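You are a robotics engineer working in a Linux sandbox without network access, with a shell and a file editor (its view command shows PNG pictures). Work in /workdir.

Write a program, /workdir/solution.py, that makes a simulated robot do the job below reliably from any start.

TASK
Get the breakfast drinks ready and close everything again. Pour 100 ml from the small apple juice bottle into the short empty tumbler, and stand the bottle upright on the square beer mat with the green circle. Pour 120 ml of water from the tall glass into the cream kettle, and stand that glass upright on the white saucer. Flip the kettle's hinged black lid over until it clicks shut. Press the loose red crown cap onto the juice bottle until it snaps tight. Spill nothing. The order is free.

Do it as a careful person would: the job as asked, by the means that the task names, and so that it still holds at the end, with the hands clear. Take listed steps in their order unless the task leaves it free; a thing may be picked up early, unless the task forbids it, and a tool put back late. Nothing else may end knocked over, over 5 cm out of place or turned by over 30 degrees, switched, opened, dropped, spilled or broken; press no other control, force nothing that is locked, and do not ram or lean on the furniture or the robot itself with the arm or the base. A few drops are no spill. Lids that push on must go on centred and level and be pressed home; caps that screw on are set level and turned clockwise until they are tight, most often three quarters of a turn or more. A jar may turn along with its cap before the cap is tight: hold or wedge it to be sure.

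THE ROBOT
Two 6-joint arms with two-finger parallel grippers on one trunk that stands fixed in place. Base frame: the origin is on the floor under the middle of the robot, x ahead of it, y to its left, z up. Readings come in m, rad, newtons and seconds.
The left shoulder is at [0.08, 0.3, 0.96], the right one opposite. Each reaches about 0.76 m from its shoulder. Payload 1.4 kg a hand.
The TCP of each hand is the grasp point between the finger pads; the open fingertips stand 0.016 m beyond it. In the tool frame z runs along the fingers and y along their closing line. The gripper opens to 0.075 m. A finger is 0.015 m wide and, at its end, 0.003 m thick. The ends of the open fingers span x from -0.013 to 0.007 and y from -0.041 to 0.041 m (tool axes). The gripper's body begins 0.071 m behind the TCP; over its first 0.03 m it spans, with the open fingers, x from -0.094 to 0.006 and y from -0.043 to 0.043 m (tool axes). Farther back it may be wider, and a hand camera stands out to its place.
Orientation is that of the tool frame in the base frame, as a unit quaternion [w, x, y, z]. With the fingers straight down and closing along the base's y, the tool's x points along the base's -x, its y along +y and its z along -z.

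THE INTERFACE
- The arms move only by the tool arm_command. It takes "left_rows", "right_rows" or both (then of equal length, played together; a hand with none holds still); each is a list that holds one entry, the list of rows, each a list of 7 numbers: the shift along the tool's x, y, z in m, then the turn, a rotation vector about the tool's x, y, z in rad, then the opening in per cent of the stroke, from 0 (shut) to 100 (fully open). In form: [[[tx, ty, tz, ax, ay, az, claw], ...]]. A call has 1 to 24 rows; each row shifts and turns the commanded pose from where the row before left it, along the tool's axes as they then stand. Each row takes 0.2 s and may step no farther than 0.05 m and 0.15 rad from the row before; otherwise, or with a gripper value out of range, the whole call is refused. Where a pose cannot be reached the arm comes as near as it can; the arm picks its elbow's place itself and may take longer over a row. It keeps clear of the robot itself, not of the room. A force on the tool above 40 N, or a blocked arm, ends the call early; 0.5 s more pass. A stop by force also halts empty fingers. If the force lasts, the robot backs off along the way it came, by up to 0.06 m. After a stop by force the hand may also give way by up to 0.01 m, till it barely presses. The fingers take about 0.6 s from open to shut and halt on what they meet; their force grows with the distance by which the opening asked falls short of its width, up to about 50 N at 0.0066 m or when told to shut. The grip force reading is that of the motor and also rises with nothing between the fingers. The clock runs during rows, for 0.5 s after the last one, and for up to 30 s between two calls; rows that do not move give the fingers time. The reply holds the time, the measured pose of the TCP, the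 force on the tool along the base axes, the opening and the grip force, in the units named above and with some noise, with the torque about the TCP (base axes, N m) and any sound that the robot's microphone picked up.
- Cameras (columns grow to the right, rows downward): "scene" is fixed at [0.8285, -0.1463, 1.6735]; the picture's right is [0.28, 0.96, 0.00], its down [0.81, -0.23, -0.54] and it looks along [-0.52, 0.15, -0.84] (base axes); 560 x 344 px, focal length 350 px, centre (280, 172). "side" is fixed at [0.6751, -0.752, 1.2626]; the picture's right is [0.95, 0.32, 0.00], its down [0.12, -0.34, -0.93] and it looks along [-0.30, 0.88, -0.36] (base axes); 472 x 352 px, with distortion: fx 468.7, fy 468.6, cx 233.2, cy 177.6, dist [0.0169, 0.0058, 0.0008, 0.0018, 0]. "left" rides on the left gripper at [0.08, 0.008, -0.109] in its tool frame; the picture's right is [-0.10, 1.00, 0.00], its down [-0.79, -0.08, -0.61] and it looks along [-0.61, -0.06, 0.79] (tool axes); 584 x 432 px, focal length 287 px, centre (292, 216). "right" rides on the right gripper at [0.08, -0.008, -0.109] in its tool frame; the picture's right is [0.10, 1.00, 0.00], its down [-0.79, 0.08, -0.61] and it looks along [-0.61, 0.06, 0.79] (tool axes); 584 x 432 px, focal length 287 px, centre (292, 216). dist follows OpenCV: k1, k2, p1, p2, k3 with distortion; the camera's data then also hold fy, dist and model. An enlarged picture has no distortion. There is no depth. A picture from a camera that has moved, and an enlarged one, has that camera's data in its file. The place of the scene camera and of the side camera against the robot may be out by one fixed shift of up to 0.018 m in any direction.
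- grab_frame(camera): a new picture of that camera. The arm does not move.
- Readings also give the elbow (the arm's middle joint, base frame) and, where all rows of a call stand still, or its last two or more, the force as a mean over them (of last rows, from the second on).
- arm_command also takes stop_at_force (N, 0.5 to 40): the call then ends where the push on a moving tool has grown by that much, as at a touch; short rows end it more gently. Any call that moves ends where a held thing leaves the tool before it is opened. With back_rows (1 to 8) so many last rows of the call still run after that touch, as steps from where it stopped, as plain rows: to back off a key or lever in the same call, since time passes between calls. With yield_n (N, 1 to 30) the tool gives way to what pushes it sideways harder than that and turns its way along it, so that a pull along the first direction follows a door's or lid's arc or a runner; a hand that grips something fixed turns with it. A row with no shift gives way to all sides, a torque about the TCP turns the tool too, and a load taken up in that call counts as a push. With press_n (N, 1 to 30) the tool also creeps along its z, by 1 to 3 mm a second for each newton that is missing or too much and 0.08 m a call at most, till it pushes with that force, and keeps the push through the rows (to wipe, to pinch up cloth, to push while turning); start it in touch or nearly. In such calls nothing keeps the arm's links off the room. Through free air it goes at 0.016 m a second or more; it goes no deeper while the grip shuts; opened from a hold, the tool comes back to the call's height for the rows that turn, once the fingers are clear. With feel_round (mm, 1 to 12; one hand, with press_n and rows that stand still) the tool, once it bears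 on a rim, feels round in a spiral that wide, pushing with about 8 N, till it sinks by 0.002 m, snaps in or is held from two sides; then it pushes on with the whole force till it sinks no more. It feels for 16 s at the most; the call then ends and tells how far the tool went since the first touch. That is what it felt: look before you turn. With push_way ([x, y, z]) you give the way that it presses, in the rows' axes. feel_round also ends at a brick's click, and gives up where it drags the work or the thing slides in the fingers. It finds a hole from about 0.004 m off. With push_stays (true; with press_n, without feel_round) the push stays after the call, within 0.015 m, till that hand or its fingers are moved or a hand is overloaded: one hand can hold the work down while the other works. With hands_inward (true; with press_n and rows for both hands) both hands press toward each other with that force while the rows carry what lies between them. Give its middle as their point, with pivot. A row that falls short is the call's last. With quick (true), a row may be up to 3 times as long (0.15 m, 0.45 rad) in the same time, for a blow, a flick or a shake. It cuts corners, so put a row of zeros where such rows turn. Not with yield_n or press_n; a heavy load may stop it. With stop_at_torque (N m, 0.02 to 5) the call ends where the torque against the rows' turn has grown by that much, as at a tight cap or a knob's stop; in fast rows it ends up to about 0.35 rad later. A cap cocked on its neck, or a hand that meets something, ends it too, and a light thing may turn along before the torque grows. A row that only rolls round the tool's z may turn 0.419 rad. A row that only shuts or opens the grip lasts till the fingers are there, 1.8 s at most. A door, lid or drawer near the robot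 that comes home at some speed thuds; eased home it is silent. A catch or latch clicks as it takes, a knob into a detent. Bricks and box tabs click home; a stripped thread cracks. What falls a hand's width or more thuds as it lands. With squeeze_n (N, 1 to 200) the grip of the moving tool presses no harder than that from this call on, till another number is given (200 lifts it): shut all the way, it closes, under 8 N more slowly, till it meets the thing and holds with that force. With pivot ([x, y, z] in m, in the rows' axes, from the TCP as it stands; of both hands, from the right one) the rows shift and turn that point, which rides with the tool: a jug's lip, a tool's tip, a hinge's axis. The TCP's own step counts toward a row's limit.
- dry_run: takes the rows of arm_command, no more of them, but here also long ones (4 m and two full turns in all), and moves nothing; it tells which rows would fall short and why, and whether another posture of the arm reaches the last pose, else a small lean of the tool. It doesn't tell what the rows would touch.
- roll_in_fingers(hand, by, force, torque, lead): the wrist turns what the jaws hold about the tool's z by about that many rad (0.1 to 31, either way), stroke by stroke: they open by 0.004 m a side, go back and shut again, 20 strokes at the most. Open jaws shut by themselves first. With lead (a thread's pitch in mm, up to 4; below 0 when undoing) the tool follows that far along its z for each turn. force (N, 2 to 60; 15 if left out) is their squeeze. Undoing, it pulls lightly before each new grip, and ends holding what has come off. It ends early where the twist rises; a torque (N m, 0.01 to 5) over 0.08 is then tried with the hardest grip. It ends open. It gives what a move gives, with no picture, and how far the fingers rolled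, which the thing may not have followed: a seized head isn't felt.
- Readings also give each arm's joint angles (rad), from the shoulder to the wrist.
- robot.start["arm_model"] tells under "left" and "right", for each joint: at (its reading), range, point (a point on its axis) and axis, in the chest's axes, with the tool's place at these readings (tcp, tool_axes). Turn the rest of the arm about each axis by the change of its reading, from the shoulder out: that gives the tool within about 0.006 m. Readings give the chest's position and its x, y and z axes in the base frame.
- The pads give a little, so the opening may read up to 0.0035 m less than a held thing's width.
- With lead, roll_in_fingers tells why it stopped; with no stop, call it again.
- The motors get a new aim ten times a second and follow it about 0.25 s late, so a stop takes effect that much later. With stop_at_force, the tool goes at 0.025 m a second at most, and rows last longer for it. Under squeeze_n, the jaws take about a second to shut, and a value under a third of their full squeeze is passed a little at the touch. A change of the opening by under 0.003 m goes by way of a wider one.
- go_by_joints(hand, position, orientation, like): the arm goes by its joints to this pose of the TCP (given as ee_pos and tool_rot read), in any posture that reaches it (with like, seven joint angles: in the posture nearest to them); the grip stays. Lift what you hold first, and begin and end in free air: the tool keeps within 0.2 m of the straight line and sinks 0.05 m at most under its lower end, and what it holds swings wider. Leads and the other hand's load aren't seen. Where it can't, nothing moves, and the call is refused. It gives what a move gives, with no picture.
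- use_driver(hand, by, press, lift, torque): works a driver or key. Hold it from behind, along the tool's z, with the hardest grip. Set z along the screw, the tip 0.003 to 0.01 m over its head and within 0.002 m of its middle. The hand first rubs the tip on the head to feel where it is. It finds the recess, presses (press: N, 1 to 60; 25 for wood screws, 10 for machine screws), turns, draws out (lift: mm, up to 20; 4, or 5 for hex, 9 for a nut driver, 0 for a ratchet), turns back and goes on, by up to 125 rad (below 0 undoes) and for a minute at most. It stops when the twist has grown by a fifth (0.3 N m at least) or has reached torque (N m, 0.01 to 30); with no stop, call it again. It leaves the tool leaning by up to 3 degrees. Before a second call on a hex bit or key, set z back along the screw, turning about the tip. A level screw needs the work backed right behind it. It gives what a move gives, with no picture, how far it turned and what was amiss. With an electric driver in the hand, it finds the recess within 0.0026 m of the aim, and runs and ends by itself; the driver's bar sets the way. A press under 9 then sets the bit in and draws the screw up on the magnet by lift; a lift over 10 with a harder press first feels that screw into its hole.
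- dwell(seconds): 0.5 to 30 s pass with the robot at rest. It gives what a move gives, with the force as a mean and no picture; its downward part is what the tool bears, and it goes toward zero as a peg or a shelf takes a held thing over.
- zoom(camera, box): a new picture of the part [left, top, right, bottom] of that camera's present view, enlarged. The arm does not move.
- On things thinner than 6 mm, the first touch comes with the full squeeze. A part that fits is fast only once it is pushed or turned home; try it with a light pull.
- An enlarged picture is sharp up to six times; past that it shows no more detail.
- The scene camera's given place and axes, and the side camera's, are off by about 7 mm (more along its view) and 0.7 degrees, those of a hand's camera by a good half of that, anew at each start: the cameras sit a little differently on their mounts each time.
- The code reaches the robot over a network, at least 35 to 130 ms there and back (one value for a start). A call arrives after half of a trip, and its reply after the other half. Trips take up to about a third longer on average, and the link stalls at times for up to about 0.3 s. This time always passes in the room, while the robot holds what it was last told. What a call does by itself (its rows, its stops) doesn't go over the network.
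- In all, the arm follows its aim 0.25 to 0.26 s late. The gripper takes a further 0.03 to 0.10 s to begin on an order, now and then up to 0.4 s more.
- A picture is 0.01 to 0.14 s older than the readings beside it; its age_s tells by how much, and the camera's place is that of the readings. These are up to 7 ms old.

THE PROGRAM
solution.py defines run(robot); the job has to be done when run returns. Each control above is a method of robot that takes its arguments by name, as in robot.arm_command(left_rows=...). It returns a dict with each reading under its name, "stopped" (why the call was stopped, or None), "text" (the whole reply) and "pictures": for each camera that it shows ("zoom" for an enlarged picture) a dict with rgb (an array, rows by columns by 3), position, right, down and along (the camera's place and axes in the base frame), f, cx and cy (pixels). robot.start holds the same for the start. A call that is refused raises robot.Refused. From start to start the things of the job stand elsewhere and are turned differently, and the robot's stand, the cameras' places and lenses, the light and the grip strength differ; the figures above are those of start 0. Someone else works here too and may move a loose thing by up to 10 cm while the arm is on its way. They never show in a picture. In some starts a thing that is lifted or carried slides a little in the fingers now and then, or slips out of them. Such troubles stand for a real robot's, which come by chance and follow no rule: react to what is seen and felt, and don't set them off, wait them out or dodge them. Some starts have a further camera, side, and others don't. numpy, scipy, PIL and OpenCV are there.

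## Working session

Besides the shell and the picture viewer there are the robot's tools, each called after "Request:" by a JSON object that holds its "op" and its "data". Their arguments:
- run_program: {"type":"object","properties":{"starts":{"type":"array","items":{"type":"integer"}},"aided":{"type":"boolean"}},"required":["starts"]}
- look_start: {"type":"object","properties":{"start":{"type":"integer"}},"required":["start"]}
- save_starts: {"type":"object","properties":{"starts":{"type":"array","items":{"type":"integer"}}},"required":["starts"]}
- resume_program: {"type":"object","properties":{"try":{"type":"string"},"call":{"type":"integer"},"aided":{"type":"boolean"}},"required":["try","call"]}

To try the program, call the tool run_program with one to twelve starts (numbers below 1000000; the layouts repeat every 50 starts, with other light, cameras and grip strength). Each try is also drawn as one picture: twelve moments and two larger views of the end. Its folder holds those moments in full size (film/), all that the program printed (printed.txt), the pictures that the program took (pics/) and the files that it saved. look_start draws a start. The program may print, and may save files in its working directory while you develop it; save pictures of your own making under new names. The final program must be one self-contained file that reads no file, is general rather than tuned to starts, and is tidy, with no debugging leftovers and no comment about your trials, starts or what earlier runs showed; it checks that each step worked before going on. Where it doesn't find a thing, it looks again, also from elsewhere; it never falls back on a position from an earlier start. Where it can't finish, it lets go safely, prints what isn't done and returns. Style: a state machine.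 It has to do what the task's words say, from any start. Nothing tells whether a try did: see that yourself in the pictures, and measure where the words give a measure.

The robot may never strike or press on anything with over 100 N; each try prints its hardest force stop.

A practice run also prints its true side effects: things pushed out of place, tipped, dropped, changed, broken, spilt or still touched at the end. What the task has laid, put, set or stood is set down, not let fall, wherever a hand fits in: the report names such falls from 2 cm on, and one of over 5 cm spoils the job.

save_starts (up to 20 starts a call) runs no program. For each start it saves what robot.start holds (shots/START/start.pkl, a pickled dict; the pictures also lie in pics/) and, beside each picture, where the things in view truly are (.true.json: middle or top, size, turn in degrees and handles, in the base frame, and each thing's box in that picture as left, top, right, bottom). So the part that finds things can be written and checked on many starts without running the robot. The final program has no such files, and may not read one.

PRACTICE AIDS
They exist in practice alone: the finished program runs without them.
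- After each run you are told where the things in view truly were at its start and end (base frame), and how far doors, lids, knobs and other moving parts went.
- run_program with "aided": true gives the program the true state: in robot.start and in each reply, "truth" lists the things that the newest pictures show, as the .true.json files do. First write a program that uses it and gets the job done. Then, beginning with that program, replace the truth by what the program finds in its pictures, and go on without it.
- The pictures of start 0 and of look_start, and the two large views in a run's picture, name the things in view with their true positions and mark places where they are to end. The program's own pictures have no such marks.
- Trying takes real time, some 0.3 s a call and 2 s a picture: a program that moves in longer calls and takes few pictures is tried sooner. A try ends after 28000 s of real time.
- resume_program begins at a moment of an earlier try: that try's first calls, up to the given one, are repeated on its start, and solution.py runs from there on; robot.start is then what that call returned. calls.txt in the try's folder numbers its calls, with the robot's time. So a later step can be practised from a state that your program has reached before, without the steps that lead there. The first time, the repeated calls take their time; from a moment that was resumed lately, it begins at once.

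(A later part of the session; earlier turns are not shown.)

```bash
cd /workdir; cat src/g_table.py src/dev.py src/ref.py
```

```text
# ---------------------------------------------------------------------------------------------------------------
# What the robot knows of the table, and the looks by which it keeps that knowledge true.
# ---------------------------------------------------------------------------------------------------------------

SURVEY = {"left": rad([[34, 22, 80, 76, -58, -91], [1, 26, 63, 74, -38, -108], [-12, -12, 103, 74, -35, -51],
                       [-16, -8, 98, 73, 20, 41], [-31, 5, 76, 73, 8, 104]]),
          "right": rad([[15, 17, 54, 74, -4, -78], [38, 22, 45, 76, -8, -75], [77, -3, 110, 76, -31, -53],
                        [18, 9, 82, 78, 49, 17], [14, 19, 63, 74, 44, 107]])}
TABLE_MIDDLE, TABLE_REACH = np.array([0.52, 0.06, TABLE_Z]), (0.34, 0.44)
STRAY = 0.1
SLIDES, SWINGS = np.array([0, 0.025]), rad(np.arange(-16, 17, 2))
MOST_SLIDE, MOST_SWING = 0.018, rad(12)
EXTENTS = {"kettle": (0.14, 0.19), "bottle": (0.095, 0.11), "glass": (0.075, 0.1), "tumbler": (0.044, 0.08),
           "saucer": (0, 0.09), "mat": (0, 0.08), "cap": (0, 0.06)}


class Table:
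    """things: the poses of all that stands on the table; doubted: the things that may have been moved since."""

    def __init__(self, robot, arms):
        self.robot, self.arms = robot, arms
        self.rig = Rig({hand: arm.motors for hand, arm in arms.items()})
        self.lenses = {camera: self.view_of(camera, robot.start["pictures"][camera]) for camera in self.rig.mounts}
        self.things, self.doubted, self.lid_angle, self.far = {}, set(), LID_OPEN, 0.0

    def place(self, name):
        return self.things[name][:3, 3]

    def seat(self, stand):
        return self.place(stand) + SEAT_HEIGHTS[stand] * UP

    def under(self, place):
        """The stands that lie right under a place."""
        return [stand for stand in SEAT_HEIGHTS if np.linalg.norm((self.place(stand) - place)[:2]) < SAUCER_RADIUS]

    def pose_of(self, name):
        held = [arm.tool @ arm.grip for arm in self.arms.values() if arm.held == name]
        return held[0] if held else self.things[name]

    def note(self, name, frame):
        self.things[name], self.far = frame, max(self.far, frame[0, 3] + 0.07)
        self.doubted.discard(name)

    def space(self, hand, without=()):
        posts = []
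        for name in sorted(set(self.things) - set(without)):
            own = posts_of(name, self.things[name], None if "lid" in without else self.lid_angle)
            posts += [[x, y, radius + STRAY * (name in self.doubted), *rest] for x, y, radius, *rest in own]
        other = self.arms["left" if hand == "right" else "right"]
        balls = np.column_stack(other.chain.balls(other.joints, np.vstack([ROUGH_HAND, other.load()[:6]])))
        return Space(self.arms[hand].chain, posts + [[x, y, 0, z, z, r + 0.02] for x, y, z, r in balls], self.far)

    def travel(self, arm, goal, without=()):
        path = self.space(arm.hand, without).route(arm.goal, goal, arm.balls(), arm.load())
        if path is None:
            raise Trouble(f"no free way for the {arm.hand} hand")
        arm.reset_trim()
        arm.follow(path, *((0.14, 0.5) if arm.held in VESSELS else (0.2, 0.68)))

    def park(self, arm):
        if not arm.parked:
            self.travel(arm, arm.chain.tool(PARKED[arm.hand]))

    def view_of(self, camera, picture):
        view = View(camera, picture)
        if camera in SIDE:
            view.joints, view.on_tool = self.arms[camera].joints, np.linalg.inv(self.arms[camera].reading) @ view.given
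        view.robot_balls = np.vstack([arm.body(NO_BALLS) for arm in self.arms.values()])
        self.rig.place([view])
        return view

    def whole_view(self, camera):
        return self.view_of(camera, self.robot.grab_frame(camera=camera)["pictures"][camera])

    def views_round(self, cameras, place, radius):
        """Enlarged pictures of a ball, from those of the cameras that have it in sight."""
        views = []
        for camera in cameras:
            lens = self.lenses[camera]
            lens.joints = self.arms[camera].joints if camera in SIDE else None
            self.rig.place([lens])
            pixel, half = lens.project(place), max(radius * lens.scale(place), 20)
            if lens.inside(pixel, -0.3 * half) and lens.local(place)[2] > 0.05:
                box = np.clip([pixel - half, pixel + half], 0, lens.size).round().astype(int).ravel().tolist()
                views.append(self.view_of(camera, self.robot.zoom(camera=camera, box=box)["pictures"]["zoom"]))
        return views

    def close_views(self, name, cameras):
        height, radius = EXTENTS[name]
        return self.views_round(cameras, apply(self.pose_of(name), [height * UP])[0], radius)

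    def cameras(self):
        return ["scene"] + [hand for hand, arm in self.arms.items() if not arm.parked]

    def blockers(self, name):
        """Balls that cover the other vessels, whose edges are not to be taken for those of this thing."""
        blockers = [NO_BALLS]
        for other in (set(self.things) | {arm.held for arm in self.arms.values()}) & set(VESSELS) - {name} - self.doubted:
            heights = np.linspace(0.015, VESSELS[other].height - 0.015, 6)
            axis = apply(self.pose_of(other), heights[:, None] * UP)
            blockers.append(np.column_stack([axis, VESSELS[other].outer_radius(heights) + 0.002]))
            if other == "kettle":
                blockers.append(np.array(lid_posts(self.things[other], self.lid_angle))[:, [0, 1, 3, 5]] + [0, 0, 0, 0.003])
        return np.vstack(blockers)

    def locate(self, name, views, around, reach):
        blockers = self.blockers(name)
        if name == "tumbler" and reach[0] > STRAY and "mat" in self.things:
            blockers = np.vstack([blockers, [*self.place("mat"), MAT_CIRCLE + 0.005]])
        frame, agreement, seen = fit(views, partial(outline, name), pose(around), [*reach, 0, 0, 0, 0], blockers)
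        if name == "kettle":
            frame = fit(views, partial(fittings, self.lid_angle), frame, [0, 0, 0, 0, 0, np.pi * PIVOT[2]], blockers)[0]
        say('      locate', name, dump('locate', name=name, views=views, around=around, reach=reach, blockers=blockers, lid=self.lid_angle), [v.name for v in views], 'reach', reach[0], 'moved', mm(frame[:3, 3] - around), 'q %.2f seen %.2f' % (agreement, seen), 'err', true_error(name, frame))
        return frame, agreement, seen

    def survey(self, lean):
        """Looks at the table from all round, finds everything and calibrates the cameras and the arms on it."""
        views, sightings, self.things = [self.whole_view("scene")], [], {}
        for hand, arm in self.arms.items():
            for joints in SURVEY[hand] - lean * np.array([0, 1, -0.5, 0, 0, 0]):
                arm.swing_to(joints)
                views.append(self.whole_view(hand))
            arm.swing_to(PARKED[hand])
        for name, (_, height) in DISCS.items():
            spots = [(view, place) for view, place in ((view, spot_disc(view, name)) for view in views) if place is not None]
            if len(spots) < 2:
                raise Trouble(f"the {name} is not to be seen")
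            self.things[name] = pose(min((place for _, place in spots), key=lambda place: sum(
                np.linalg.norm(place - other) for _, other in spots)))
            sightings += [(view, name, height * UP, view.project(place + height * UP), 1.0) for view, place in spots
                          if np.linalg.norm(place - self.place(name)) < 0.12]
        self.rig, self.things, _ = calibrate(self.rig, self.things, sightings)
        self.rig.place(views)
        for name in ("kettle", "glass", "tumbler", "bottle"):
            self.things[name], agreement, seen = self.locate(name, views, TABLE_MIDDLE, TABLE_REACH)
            if agreement < 0.3 or seen < 2:
                raise Trouble(f"the {name} is not to be seen")
        sightings = [sighting for name, frame in self.things.items() for sighting in sightings_of(
            name, frame, views[1:] + self.close_views(name, ["scene"]), self.blockers(name))]
        self.rig, things, fitting = calibrate(self.rig, self.things, sightings)
        say('   survey fitting %.2f of %d' % (fitting, len(sightings)), {n: true_error(n, f) for n, f in things.items()})
        if fitting < 0.7:
            raise Trouble("the pictures do not agree with each other")
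        for name, frame in things.items():
            self.note(name, frame)
        for hand, arm in self.arms.items():
            arm.use(self.rig.chains[hand])

    def post_lookout(self, name, spread, former):
        """Sends an idle hand to look at a thing and at what lies so far round it. Returns that arm, or None."""
        height, _ = EXTENTS[name]
        ring = heading(np.arange(8) * np.pi / 4) * (spread + 0.035)
        points = self.pose_of(name)[:3, 3] + np.vstack([ring + 0.01 * UP, ring + 2 * height * UP])
        options = []
        for arm in [arm for arm in self.arms.values() if arm.parked and not arm.held]:
            blockers = np.vstack([self.blockers(name)] + [other.body(NO_BALLS) for other in self.arms.values() if other is not arm])
            camera = self.lenses[arm.hand].on_tool
            options.append((*plan_lookout(self.space(arm.hand), camera, arm.balls(), points, blockers, former), arm))
        for tool, merit, arm in sorted(options, key=lambda option: -option[1]):
            say('   lookout', name, arm.hand, 'merit %.2f' % merit, tool[:3, 3])
            former.append((tool @ self.lenses[arm.hand].on_tool)[:3, 3])
            if self.space(arm.hand).route(arm.goal, tool, arm.balls()) is not None:
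                self.travel(arm, tool)
                return arm
        return None

    def confirm(self, name, needed=True):
        """Makes sure of where a thing stands, unless it is hidden and not needed. Tells whether it has been moved."""
        known = self.place(name)
        if name not in self.doubted:
            views, blockers = self.close_views(name, self.cameras() if needed else ["scene"]), self.blockers(name)
            here, seen = presence(name, pose(known), views, blockers)
            elsewhere, _ = presence(name, self.locate(name, views, known, (0.035, 0.035))[0], views, blockers)
            say('      presence', name, 'q %.2f seen %.2f ratio %.2f' % (here / max(seen, 0.01), seen, here / max(elsewhere, 0.01)))
            if (seen > 0.4 and here > max(0.3 * seen, 0.9 * elsewhere)) or (seen < 0.7 and not needed):
                return False
        self.seek(name)
        return np.linalg.norm(self.place(name) - known) > 0.005

    def seek(self, name):
        """Finds a thing that may have been moved, from as many sides as that takes."""
        self.doubted.add(name)
        height, radius = EXTENTS[name]
        views, former = self.views_round(self.cameras(), self.place(name) + height * UP, radius + STRAY), []
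        for reach in (1.3 * STRAY, 1.3 * STRAY, 3 * STRAY):
            lookout = self.post_lookout(name, reach / 2, former)
            views += [self.whole_view(lookout.hand)] if lookout else []
            frame, agreement, _ = self.locate(name, views, self.place(name), (reach, reach))
            if agreement > 0.25:
                close = self.views_round(self.cameras(), frame[:3, 3] + height * UP, radius) + views
                frame = self.locate(name, close, frame[:3, 3], (0.008, 0.008))[0]
                score, seen = presence(name, frame, close, self.blockers(name))
                say('      found', name, 'q %.2f seen %.2f' % (score / max(seen, 0.01), seen))
                if seen > 1.2 and score > (0.55 if name in DISCS else 0.4) * seen:
                    self.note(name, frame)
            if lookout:
                self.park(lookout)
            if name not in self.doubted:
                return
        raise Trouble(f"the {name} is not to be found")

    def review(self, needed=()):
        """Checks what is needed next and what a hand could knock over. Tells whether anything has been moved."""
        return any([self.confirm(name, name in needed) for name in list(self.things)
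                    if name in needed or name in VESSELS or name in self.doubted])

    def gauge(self, name, span, lookouts=0):
        """The millilitres in a vessel, from the scene camera and up to so many further places; None if unreadable."""
        frame, former = self.pose_of(name), []
        views = self.close_views(name, ["scene"])
        volume = read_volume(name, frame, views, span, self.blockers(name))
        for _ in range(lookouts):
            lookout = self.post_lookout(name, 0, former) if volume is None else None
            if lookout:
                views += self.close_views(name, [lookout.hand])
                volume = read_volume(name, frame, views, span, self.blockers(name))
                self.park(lookout)
        return volume

    def check_grip(self, arm):
        """Looks whether an upright vessel has swung or slid in the fingers; the arm's own error only shifts the picture."""
        name, place = arm.held, self.pose_of(arm.held)[:3, 3]
        swings, slides = (values.ravel() for values in np.meshgrid(SWINGS, SLIDES))
        grips = pose(axes=rot_about(1, swings)) @ arm.first_grip @ pose(-slides[:, None] * UP)
        shifts = grid([0.006, 0.006], 0.0015)[:, None, None]
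        oddness = 800 * (shifts ** 2).sum((-1, -2)) + 0.34 * np.abs(swings) + 3 * slides
        for view in self.close_views(name, ["scene"]):
            edges, edge_map = outline(name, arm.tool @ grips, view.camera[:3, 3], 48), EdgeMap(view, place, 0.0008, self.blockers(name))
            scores, seen = np.array(edge_map.agreement(*edges, shifts * view.scale(place))) / edges[2].shape[-1]
            best = np.unravel_index((scores - oddness).argmax(), scores.shape)
            say('      grip', name, dump('grip', name=name, views=[view], held=self.pose_of(name), first=arm.tool @ arm.first_grip, tool=arm.tool, blockers=self.blockers(name)), 'swing %.0f slide %.0f' % (np.degrees(swings[best[1]]), 1e3 * slides[best[1]]), 'q %.2f seen %.2f' % (scores[best] / max(seen[best], 0.01), seen[best]), 'err', true_error(name, arm.tool @ grips[best[1]], True))
            if seen[best] > 0.5 and scores[best] > 0.4 * seen[best]:
                arm.grip = grips[best[1]]
                if slides[best[1]] >= MOST_SLIDE or abs(swings[best[1]]) >= MOST_SWING:
                    arm.report_slip()


import pickle,time
LOG=[]
LAST={}
TRUE={}
OUT=open('out.txt','w')
np.set_printoptions(precision=4,suppress=True,linewidth=200)
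def say(*a): print('[%d]'%(len(LOG)-1),*a,file=OUT,flush=True)
class Rec:
    def __init__(s,robot): s.r=robot; s.start=robot.start; s.Refused=robot.Refused; s.T=TRUE; s.log('start',{},robot.start,0)
    def log(s,name,kw,rep,dt):
        e={k:v for k,v in rep.items() if k!='pictures'}
        e['pictures']={c:{k:v for k,v in p.items() if k!='rgb'} for c,p in rep.get('pictures',{}).items()}
        LAST.update(e)
        for t in rep.get('truth') or []:
            o=s.T.get(t['name']); s.T[t['name']]=t
            if o and 'centre' in t and np.linalg.norm(np.subtract(o['centre'],t['centre']))>0.004 and t['name'] not in s.carried(): say('   !!! MOVED',t['name'],o['centre'],t['centre'],name)
        LOG.append((name,kw,e,dt))
        with open('log.pkl','ab') as f: pickle.dump(LOG[-1],f)
        extra=[l for l in rep['text'].split('\n') if not l.startswith(('left','right','chest','time','taken')) and 'its own' not in l]
        if extra or rep.get('stopped'): say('   REPLY',name,rep.get('stopped'),extra)
    def carried(s):
        out=['kettle lid']
        for n in ('bottle','glass','cap'):
            t=s.T.get(NAMES[n])
            if t and any(np.linalg.norm(np.subtract(LAST[h+'_ee_pos'],t['centre']))<0.05 and LAST[h+'_width']<0.065 for h in SIDE): out.append(NAMES[n])
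        return out
    def __getattr__(s,name):
        def f(**kw):
            t=time.time(); rep=getattr(s.r,name)(**kw); s.log(name,kw,rep,time.time()-t); return rep
        return f
_init=View.__init__
def _tag(s,name,picture): _init(s,name,picture); s.index=len(LOG)-1
View.__init__=_tag
def dump(kind,**kw):
    kw['views']=[{k:v for k,v in vars(v).items() if k!='rgb'} for v in kw.get('views',[])]
    with open('dump.pkl','ab') as f: pickle.dump(dict(kw,kind=kind,call=len(LOG)-1,truth=dict(TRUE)),f)
    return ''
NAMES={'bottle':'apple juice bottle','tumbler':'whisky tumbler','mat':'beer mat','cap':'crown cap','glass':'highball glass','kettle':'kettle','saucer':'left saucer'}
def things_of(T):
    out={}
    for n,m in NAMES.items():
        if m not in T: continue
        t=T[m]; p=np.array([*t['centre'][:2],t['foot_top_z'][0]]); y=rad(t['yaw'])
        if n=='kettle': p-=0.0315*heading(y)
        out[n]=pose(p,rot_about(2,y))
    return out
KETTLES={0: [0.508, -0.222], 1: [0.553, -0.143], 2: [0.656, -0.026], 3: [0.544, -0.112], 4: [0.623, -0.1], 5: [0.621, -0.121], 6: [0.632, -0.082], 7: [0.591, -0.15], 8: [0.595, -0.08], 9: [0.672, -0.23], 10: [0.61, -0.106], 11: [0.6, -0.177], 12: [0.631, -0.192], 13: [0.6, -0.09], 14: [0.576, -0.099], 15: [0.679, -0.178], 16: [0.57, -0.066], 17: [0.593, -0.188], 18: [0.629, -0.091], 19: [0.563, -0.166], 20: [0.64, -0.093], 21: [0.63, -0.093], 22: [0.607, -0.122], 23: [0.589, -0.194], 24: [0.499, -0.134], 25: [0.595, -0.126], 26: [0.538, -0.239], 27: [0.576, -0.104], 28: [0.614, -0.167], 29: [0.561, -0.178], 30: [0.601, -0.138], 31: [0.485, -0.142], 32: [0.593, -0.207], 33: [0.702, -0.139], 34: [0.595, -0.095]}
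def which_start(T):
    c=np.array(T['kettle']['centre'][:2]); return min(KETTLES,key=lambda s:np.linalg.norm(c-KETTLES[s]))
def mm(v): return (np.array(v,float)*1e3).round(1).tolist()
def true_error(name,frame,full=False):
    t=TRUE.get(NAMES[name])
    if not t: return None
    h={'kettle':0,'mat':0,'saucer':0,'cap':0.004}.get(name) if name not in ('bottle','glass','tumbler') else VESSELS[name].height/2
    c=np.array(t['centre'],float)-(0.0315*heading(rad(t['yaw'])) if name=='kettle' else 0)
    e=mm(apply(frame,[[0,0,h]])[0]-c); tilt=np.degrees(np.arccos(min(1,frame[2,2])))
    if name=='kettle': return e[:2]+[round(float(np.degrees(wrap(bearing(frame[:3,0])-rad(t['yaw'])))),1)]
    return e+['tilt %.1f/%s'%(tilt,t.get('tilt'))] if full or tilt>0.01 else e[:2]
def cap_offset():
    c,b=TRUE.get('crown cap'),TRUE.get(NAMES['bottle'])
    return c and b and (mm(np.subtract(c['centre'],b['centre'])-[0,0,0.099]),c.get('tilt'),b.get('tilt'))
#END


_finish=Job.finish
def finish(self):
    T=self.table
    for name,d in (('tumbler',self.drinks['bottle']),('glass',self.drinks['glass'])):
        former=[]; views=T.close_views(name,['scene'])
        try:
            for _ in range(2):
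                a=T.post_lookout(name,0,former)
                if a: views+=T.close_views(name,[a.hand]); T.park(a)
        except Trouble as t: say('ref trouble',t)
        say('FINAL',name,dump('final',name=name,views=views,frame=T.things[name],blockers=T.blockers(name),content=d.content,poured=d.poured))
    return _finish(self)
Job.finish=finish
```

```bash
cd /workdir; cat src/e_views.py src/f_finding.py
```

```text
# ---------------------------------------------------------------------------------------------------------------
# Pictures. A thing is where the edges that it would show agree best with the edges in the pictures.
# ---------------------------------------------------------------------------------------------------------------

class View:
    """A picture with its camera. Pixel coordinates count from the middle of the first pixel."""

    def __init__(self, name, picture):
        self.name, self.rgb = name, np.ascontiguousarray(picture["rgb"], np.uint8)
        left, _, right = np.linalg.svd(np.column_stack([picture["right"], picture["down"], picture["along"]]))
        self.given = self.camera = pose(picture["position"], left @ right)
        self.focal, self.centre = picture["f"], np.array([picture["cx"], picture["cy"]]) - 0.5
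        self.size = np.array(self.rgb.shape[1::-1])
        self.joints, self.on_tool, self.robot_balls = None, None, NO_BALLS

    def local(self, points):
        return (points - self.camera[:3, 3]) @ self.camera[:3, :3]

    def project(self, points):
        local = self.local(points)
        return self.centre + self.focal * local[..., :2] / np.maximum(local[..., 2:], 1e-3)

    def scale(self, points):
        """Pixels to a metre at these points."""
        return self.focal / np.maximum(self.local(points)[..., 2], 0.05)

    def on_plane(self, pixels, height):
        rays = np.concatenate([(pixels - self.centre) / self.focal, np.ones_like(pixels[..., :1])], -1) @ self.camera[:3, :3].T
        return self.camera[:3, 3] + rays * (height - self.camera[2, 3]) / np.minimum(rays[..., 2:], -1e-3)

    def inside(self, pixels, margin=2):
        return ((pixels >= margin) & (pixels <= self.size - 1 - margin)).all(-1)

    def depths(self, balls):
        """For each pixel, how far the camera sees before one of the balls gets in its way."""
        depths = np.full(self.rgb.shape[:2], 9, np.float32)
        centres = self.local(balls[:, :3])
        ring = heading(np.arange(16) * np.pi / 8)
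        for centre, radius in sorted(zip(centres, balls[:, 3]), key=lambda ball: -ball[0][2]):
            if centre[2] > radius + 0.01:
                first = unit(np.cross(centre, [0.01, 1, 0]))
                edge = centre + radius * ring @ [first, np.cross(unit(centre), first), centre]
                pixels = self.centre + self.focal * edge[:, :2] / edge[:, 2:]
                cv2.fillConvexPoly(depths, np.clip(pixels, -9999, 9999).round().astype(np.int32), centre[2] - radius / 2)
        return depths

    def grain(self, blur):
        """The direction of the edge at each pixel as a vector of twice its angle, of length one for a plain edge."""
        image = cv2.GaussianBlur(self.rgb.astype(np.float32), (0, 0), float(np.clip(blur / 2, 0.6, 1.5)))
        dx, dy = cv2.Scharr(image, -1, 1, 0, scale=1 / 32), cv2.Scharr(image, -1, 0, 1, scale=1 / 32)
        xx, yy, xy = (cv2.transform(product, np.ones((1, 3))) for product in (dx * dx, dy * dy, dx * dy))
        power = xx + yy
        power += 6 * np.percentile(power[::4, ::4], 40) + 1
        return cv2.GaussianBlur(np.dstack([(yy - xx) / power, -2 * xy / power]), (0, 0), max(0.5, blur))


def sample(image, pixels):
    flat = pixels.reshape(-1, 2).astype(np.float32)
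    padded = np.resize(flat, (len(flat) // 4096 + 1, min(len(flat), 4096), 2))
    values = cv2.remap(image, padded, None, cv2.INTER_LINEAR, borderMode=cv2.BORDER_REPLICATE)
    return values.reshape((-1,) + image.shape[2:])[:len(flat)].reshape(pixels.shape[:-1] + image.shape[2:])


class EdgeMap:
    """The edges of a view, blurred over so many metres at a place, and what hides parts of that view."""

    def __init__(self, view, place, blur, blockers=NO_BALLS):
        self.view = view
        self.layers = np.dstack([view.grain(blur * view.scale(place)), view.depths(np.vstack([view.robot_balls, blockers]))])

    def agreement(self, points, tangents, weights, shift=0.0):
        """The summed agreement of edges with the picture, and the summed weight of those that are in sight."""
        view = self.view
        local, along = view.local(points), tangents @ view.camera[:3, :3]
        depth = np.maximum(local[..., 2:], 1e-3)
        flat = local[..., :2] / depth
        pixels = view.centre + view.focal * flat + shift
        u, v = np.moveaxis(along[..., :2] - flat * along[..., 2:], -1, 0)
        cosine, sine, free = np.moveaxis(sample(self.layers, pixels), -1, 0)
        seen = weights * view.inside(pixels) * (local[..., 2] > 0.03) * (local[..., 2] < free)
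        return (seen * (cosine * (u * u - v * v) + sine * 2 * u * v) / (u * u + v * v + 1e-9)).sum(-1), seen.sum(-1)


DISCS = {"cap": (CAP_RADIUS, CAP_HEIGHT / 2), "mat": (MAT_CIRCLE, MAT_HEIGHT), "saucer": (SAUCER_RADIUS, SAUCER_HEIGHT)}


def circle(radius, height, angles):
    """Points, tangents and weights of a circle about the z axis."""
    outward = heading(angles)
    return radius * outward + height * UP, np.cross(UP, outward), np.ones(np.shape(angles))


def joined(frames, parts):
    """Edges given in parts in a thing's own axes, as one set in the base frame."""
    points, tangents, weights = zip(*parts)
    return (apply(frames, np.concatenate(points, -2)), np.concatenate(tangents, -2) @ np.swapaxes(frames[..., :3, :3], -1, -2),
            np.concatenate(weights, -1))


def seen_from(frames, eye):
    return (eye - frames[..., :3, 3])[..., None, :] @ frames[..., :3, :3]


def outline(name, frames, eye, count):
    """Points, tangents and weights of the edges that a thing shows to an eye, for each of its poses."""
    eye = seen_from(frames, eye)
    facing, away = bearing(eye), np.hypot(eye[..., 0], eye[..., 1])
    turns = facing + (np.arange(count) + 0.5) * 2 * np.pi / count
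    if name == "cap":
        parts = [circle(CAP_RADIUS, (np.cos(turns - facing) < 0)[..., None] * (CAP_HEIGHT - 0.001), turns)]
    elif name in DISCS:
        parts = [circle(*DISCS[name], turns)]
    else:
        vessel = VESSELS[name]
        heights = (np.arange(count // 2) + 0.5) * vessel.height / (count // 2)
        radii = vessel.outer_radius(heights)
        slopes = (vessel.outer_radius(heights + 0.003) - vessel.outer_radius(heights - 0.003)) / 0.006
        cosine = (radii - slopes * (heights - eye[..., 2])) / away
        parts = []
        for side in (-1, 1):
            outward = heading(facing + side * np.arccos(np.clip(cosine, -1, 1)))
            parts.append((radii[:, None] * outward + heights[:, None] * UP, slopes[:, None] * outward + UP,
                          (np.abs(cosine) < 1) * 1.0))
        foot = facing + np.linspace(-1.2, 1.2, count // 3)
        parts += [circle(vessel.mouth - 0.001, vessel.height, turns), circle(*vessel.outer[1, ::-1], foot)]
    return joined(frames, parts)


def fittings(lid_angle, frames, eye, count):
    """The edges of the kettle's handle and lid."""
    eye = seen_from(frames, eye)
    middles = np.concatenate([np.linspace(a, b, count // 8, endpoint=False) for a, b in zip(HANDLE[:-1], HANDLE[1:])])
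    along = np.gradient(middles, axis=0) + 0 * eye
    across = HANDLE_RADIUS * unit(np.cross(along, eye - middles))
    points, tangents, weights = circle(LID_RADIUS, LID_TOP / 2, np.arange(count) * 2 * np.pi / count + 0 * eye[..., 0])
    lid = joined(lid_frame(np.eye(4), lid_angle), [(points - [LID_MIDDLE, 0, 0], tangents, weights)])
    return joined(frames, [(middles + side * across, along, np.ones(along.shape[:-1])) for side in (-1, 1)] + [lid])


def mouth_ring(frames, eye, count):
    bottle, turns = VESSELS["bottle"], np.arange(count) * 2 * np.pi / count + 0 * seen_from(frames, eye)[..., 0]
    return joined(frames, [circle(radius, 0, turns) for radius in (bottle.mouth, bottle.bores[-1])])


def tint(name, rgb):
    """Above zero where a pixel has the colour of the cap, of the mat's circle or of the saucer."""
    red, green, blue = np.moveaxis(rgb.astype(np.float32), -1, 0)
    if name == "cap":
        return (red - 1.6 * green - np.abs(green - blue) * 1.5 - 12) / (red + 30)
    if name == "mat":
        return (green - np.maximum(red, blue)) / (green + 30) - 0.07
    return np.minimum(blue / (red + 1) - 0.82, (np.minimum(green, blue) - 150) / 200)


def spot_disc(view, name):
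    """The place on the table of the roundest patch that has a disc's colour and size, or None."""
    radius, height = DISCS[name]
    mask = (tint(name, cv2.GaussianBlur(view.rgb, (0, 0), 0.8)) > 0).astype(np.uint8)
    best, best_share = None, 0.72
    for contour in cv2.findContours(mask, cv2.RETR_EXTERNAL, cv2.CHAIN_APPROX_NONE)[0]:
        if len(contour) >= 10 and view.inside(contour[:, 0], 1).all():
            points = view.on_plane(contour[:, 0], TABLE_Z + height)[:, :2].astype(np.float32)
            middle, extent = cv2.minEnclosingCircle(points)
            if 0.7 < extent / radius < 1.4 and 0.1 < middle[0] < 0.9 and abs(middle[1]) < 0.6:
                share = cv2.contourArea(points) / (np.pi * extent ** 2)
                if share > best_share:
                    best, best_share = np.array([*middle, TABLE_Z]), share
    return best


# ---------------------------------------------------------------------------------------------------------------
# Finding the things, and finding out from them where the cameras and the hands truly are.
# ---------------------------------------------------------------------------------------------------------------

ARM_SPREAD = np.r_[rad([0.6, 0.6, 0.6, 2, 2, 3]), [0.002] * 3, 0.0035, 0.0035, 0.005, rad([0.35] * 3)]
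SCENE_SPREAD = np.r_[0.011, 0.011, 0.015, rad([0.6] * 3)]
PIVOT = 0.07 * UP
LEAST_SLANT = rad(25)


class Rig:
    """The true arms and camera mounts; the values tell in standard deviations how they differ from the reported ones."""

    def __init__(self, home, values=np.zeros(36)):
        self.home, self.values, self.chains = home, values, {}
        mounts = {"scene": values[30:] * SCENE_SPREAD}
        for hand, part in zip(SIDE, values[:30].reshape(2, 15) * ARM_SPREAD):
            shift = (Chain(hand).tool(home[hand]) - Chain(hand, part[:6]).tool(home[hand]))[:3, 3]
            self.chains[hand], mounts[hand] = Chain(hand, part[:6], shift + part[6:9]), part[9:]
        self.mounts = {name: pose(mount[:3], rot(mount[3:])) for name, mount in mounts.items()}

    def place(self, views):
        for name, mount in self.mounts.items():
            group = [view for view in views if view.name == name]
            if name in SIDE and group:
                for view, tool in zip(group, self.chains[name].tool(np.array([view.joints for view in group]))):
                    view.camera = tool @ view.on_tool @ mount
            else:
                for view in group:
                    view.camera = view.given @ mount


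def calibrate(rig, things, sightings):
    """The rig and the things' poses that explain the sightings best, and the share of the sightings that they do explain.

    A sighting holds a view, a thing's name, a point on that thing, the pixel where it shows and that pixel's doubt.
    """
    names, views = sorted({sighting[1] for sighting in sightings}), list({sighting[0]: 0 for sighting in sightings})
    seen_in, seen, points, pixels, doubts = zip(*sightings)
    index = np.array([names.index(name) for name in seen])
    points = np.array([apply(things[name], [point])[0] for name, point in zip(seen, points)])
    centres, focals = np.array([view.centre for view in seen_in]), np.array([[view.focal] for view in seen_in])

    def shifts(values):
        return np.pad(values[36:].reshape(-1, 2) * 0.03, ((0, 0), (0, 1)))

    def misses(values):
        Rig(rig.home, values[:36]).place(views)
        cameras = np.array([view.camera for view in seen_in])
        local = ((points + shifts(values)[index] - cameras[:, :3, 3])[:, None] @ cameras[:, :3, :3])[:, 0]
        return (centres + focals * local[:, :2] / local[:, 2:] - pixels) / np.array(doubts)[:, None]

    values = np.r_[rig.values, np.zeros(2 * len(names))]
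    for tolerance in (40, 20, 10, 5, 3, 3, 2, 2):
        miss = misses(values)
        slopes = np.array([(misses(values + 1e-4 * step) - miss).ravel() / 1e-4 for step in np.eye(len(values))])
        trusted = slopes * np.repeat(1 / (1 + (miss ** 2).sum(1) / tolerance ** 2) ** 2, 2)
        values -= np.linalg.solve(trusted @ slopes.T + np.eye(len(values)), trusted @ miss.ravel() + values)
    fitting = np.mean(np.linalg.norm(misses(values), axis=1) < 3)
    moved = {name: shifted(things[name], shift) for name, shift in zip(names, shifts(values))}
    return Rig(rig.home, values[:36]), {**things, **moved}, fitting


def grid(reach, step):
    axes = [np.arange(-round(r / step), round(r / step) + 1) * step for r in reach]
    return np.stack(np.meshgrid(*axes), -1).reshape(-1, len(reach))


def fit(views, edges_of, frame, reach, blockers=NO_BALLS, finest=0.0006):
    """The pose near a frame that suits the views best, its edges' mean agreement, and how many views' worth showed.

    reach: how far to search along and about the frame's axes; turns count as arcs at the distance of PIVOT.
    """
    reach = np.array(reach, float)
    for step in [step for step in (0.007, 0.002, 0.0006, 0.0002) if finest <= step < reach.max() / 1.5]:
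        moves = grid(reach, step)
        frames = frame @ pose(PIVOT + moves[:, :3], rot(moves[:, 3:] / PIVOT[2])) @ pose(-PIVOT)
        total = np.zeros((2, len(frames)))
        for view in views:
            edge_map = EdgeMap(view, frame[:3, 3], 0.4 * step, blockers)
            for part in np.array_split(np.arange(len(frames)), len(frames) // 800 + 1):
                points, tangents, weights = edges_of(frames[part], view.camera[:3, 3], 18 if len(frames) > 3000 else 48)
                total[:, part] += np.array(edge_map.agreement(points, tangents, weights)) / weights.shape[-1]
        best = total[0].argmax()
        frame, (score, seen), reach = frames[best], total[:, best], np.minimum(reach, 1.3 * step)
    return frame, score / max(seen, 0.3), seen


def match(edge_map, name, frame, reach):
    """The shift in pixels, within reach, by which a thing's outline suits a view best; the agreement and the share in sight."""
    edges, scale = outline(name, frame, edge_map.view.camera[:3, 3], 48), edge_map.view.scale(frame[:3, 3])
    step = 0.7 * max(1.0, 0.0007 * scale)
    shifts = grid([reach * scale] * 2, step)
    for _ in range(2):
        scores, seen = np.array(edge_map.agreement(*edges, shifts[:, None])) / max(edges[2].sum(), 1)
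        shift, score, share = shifts[scores.argmax()], scores.max(), seen[scores.argmax()]
        shifts = shift + grid([step] * 2, step / 7)
    return shift, score, share


def image_shift(edge_map, name, frame, reach):
    """By how many pixels a thing's outline lies off in a view, or None if it does not show well within reach."""
    shift, score, share = match(edge_map, name, frame, reach)
    return shift if share > 0.5 and score > 0.35 * share else None


def presence(name, frame, views, blockers):
    """The summed agreement and share in sight of a thing's outline, where each view may be off by its camera's error."""
    return sum((np.array(match(EdgeMap(view, frame[:3, 3], 0.0007, blockers), name, frame, 0.008 if view.name in SIDE else 0.005)[1:])
                for view in views), np.zeros(2))


def sightings_of(name, frame, views, blockers):
    middle = UP * (VESSELS[name].height * 0.6 if name in VESSELS else DISCS[name][1])
    place = apply(frame, [middle])[0]
    for view in views:
        if view.inside(view.project(place)):
            shift = image_shift(EdgeMap(view, place, 0.0007, blockers), name, frame, 0.006 if view.name in SIDE else 0.02)
            if shift is not None:
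                yield view, name, middle, view.project(place) + shift, max(0.5, 0.0008 * view.scale(place))


def end_shifts(edge_map, name, frame):
    """By how many pixels the foot and the mouth of a vessel lie off in a view, or None unless both show well.

    Each has an outer and an inner edge; both have to match, lest one be taken for the other.
    """
    vessel, view = VESSELS[name], edge_map.view
    shift = image_shift(edge_map, name, frame, 0.01)
    if shift is None:
        return None
    near, all_round = bearing(seen_from(frame, view.camera[:3, 3])) + np.linspace(-1.4, 1.4, 32), np.arange(48) * np.pi / 24
    foot = [circle(radius, height, near) for height, radius in (vessel.outer[1], vessel.inner[0])]
    mouth = [circle(radius, vessel.height, all_round) for radius in (vessel.mouth, vessel.bores[-1])]
    steps, ends = grid([0.01, 0.01], 0.00025), []
    shifts = shift + view.scale(frame[:3, 3]) * steps
    for rings, least in ((foot, 0.38), (mouth, 0.24)):
        outer, inner = (edge_map.agreement(*joined(frame, [ring]), shifts[:, None])[0] / ring[2].size for ring in rings)
        scores = (outer + inner + 2 * np.minimum(outer, inner)) / 4
        best = (scores - 4000 * (steps ** 2).sum(-1)).argmax()
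        if scores[best] < least:
            return None
        ends.append(shifts[best])
    return ends


def read_volume(name, frame, views, span, blockers):
    """The millilitres in an upright vessel by where the liquid's surface shows between foot and mouth, or None.

    Views from nearly straight above tell too little and are left out.
    """
    vessel = VESSELS[name]
    levels = np.arange(vessel.inner[0, 0] + 0.004, vessel.height - 0.012, 0.00025)
    levels = levels[(vessel.volume(levels) > span[0]) & (vessel.volume(levels) < span[1])]
    ring, tangents, weights = circle(1, 0, np.arange(72) * np.pi / 36)
    points = apply(frame, levels[:, None] * UP)[:, None] + vessel.bore(levels)[:, None, None] * ring
    scores, seen = np.zeros((2, len(levels)))
    for view in [view for view in views if unit(view.camera[:3, 3] - frame[:3, 3])[2] < np.cos(LEAST_SLANT)]:
        edge_map = EdgeMap(view, frame[:3, 3], 0.0003, blockers)
        ends = end_shifts(edge_map, name, frame)
        if ends is not None:
            shifts = ends[0] + (ends[1] - ends[0]) * levels[:, None, None] / vessel.height
            scores, seen = (scores, seen) + np.array(edge_map.agreement(points, tangents, weights, shifts)) / len(ring)
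    best = scores.argmax()
    rival = scores[np.abs(levels - levels[best]) > 0.004].max(initial=0)
    say('      level', name, dump('level', name=name, views=views, frame=frame, span=span, blockers=blockers), [v.name for v in views], '%.4f %.1f ml q %.2f seen %.2f rival %.2f' % (levels[best], vessel.volume(levels[best]), scores[best] / max(seen[best], 0.01), seen[best], rival / max(scores[best], 0.01)))
    if seen[best] > 0.5 and scores[best] > max(0.45 * seen[best], 1.2 * rival):
        return float(vessel.volume(levels[best]))
    return None
```

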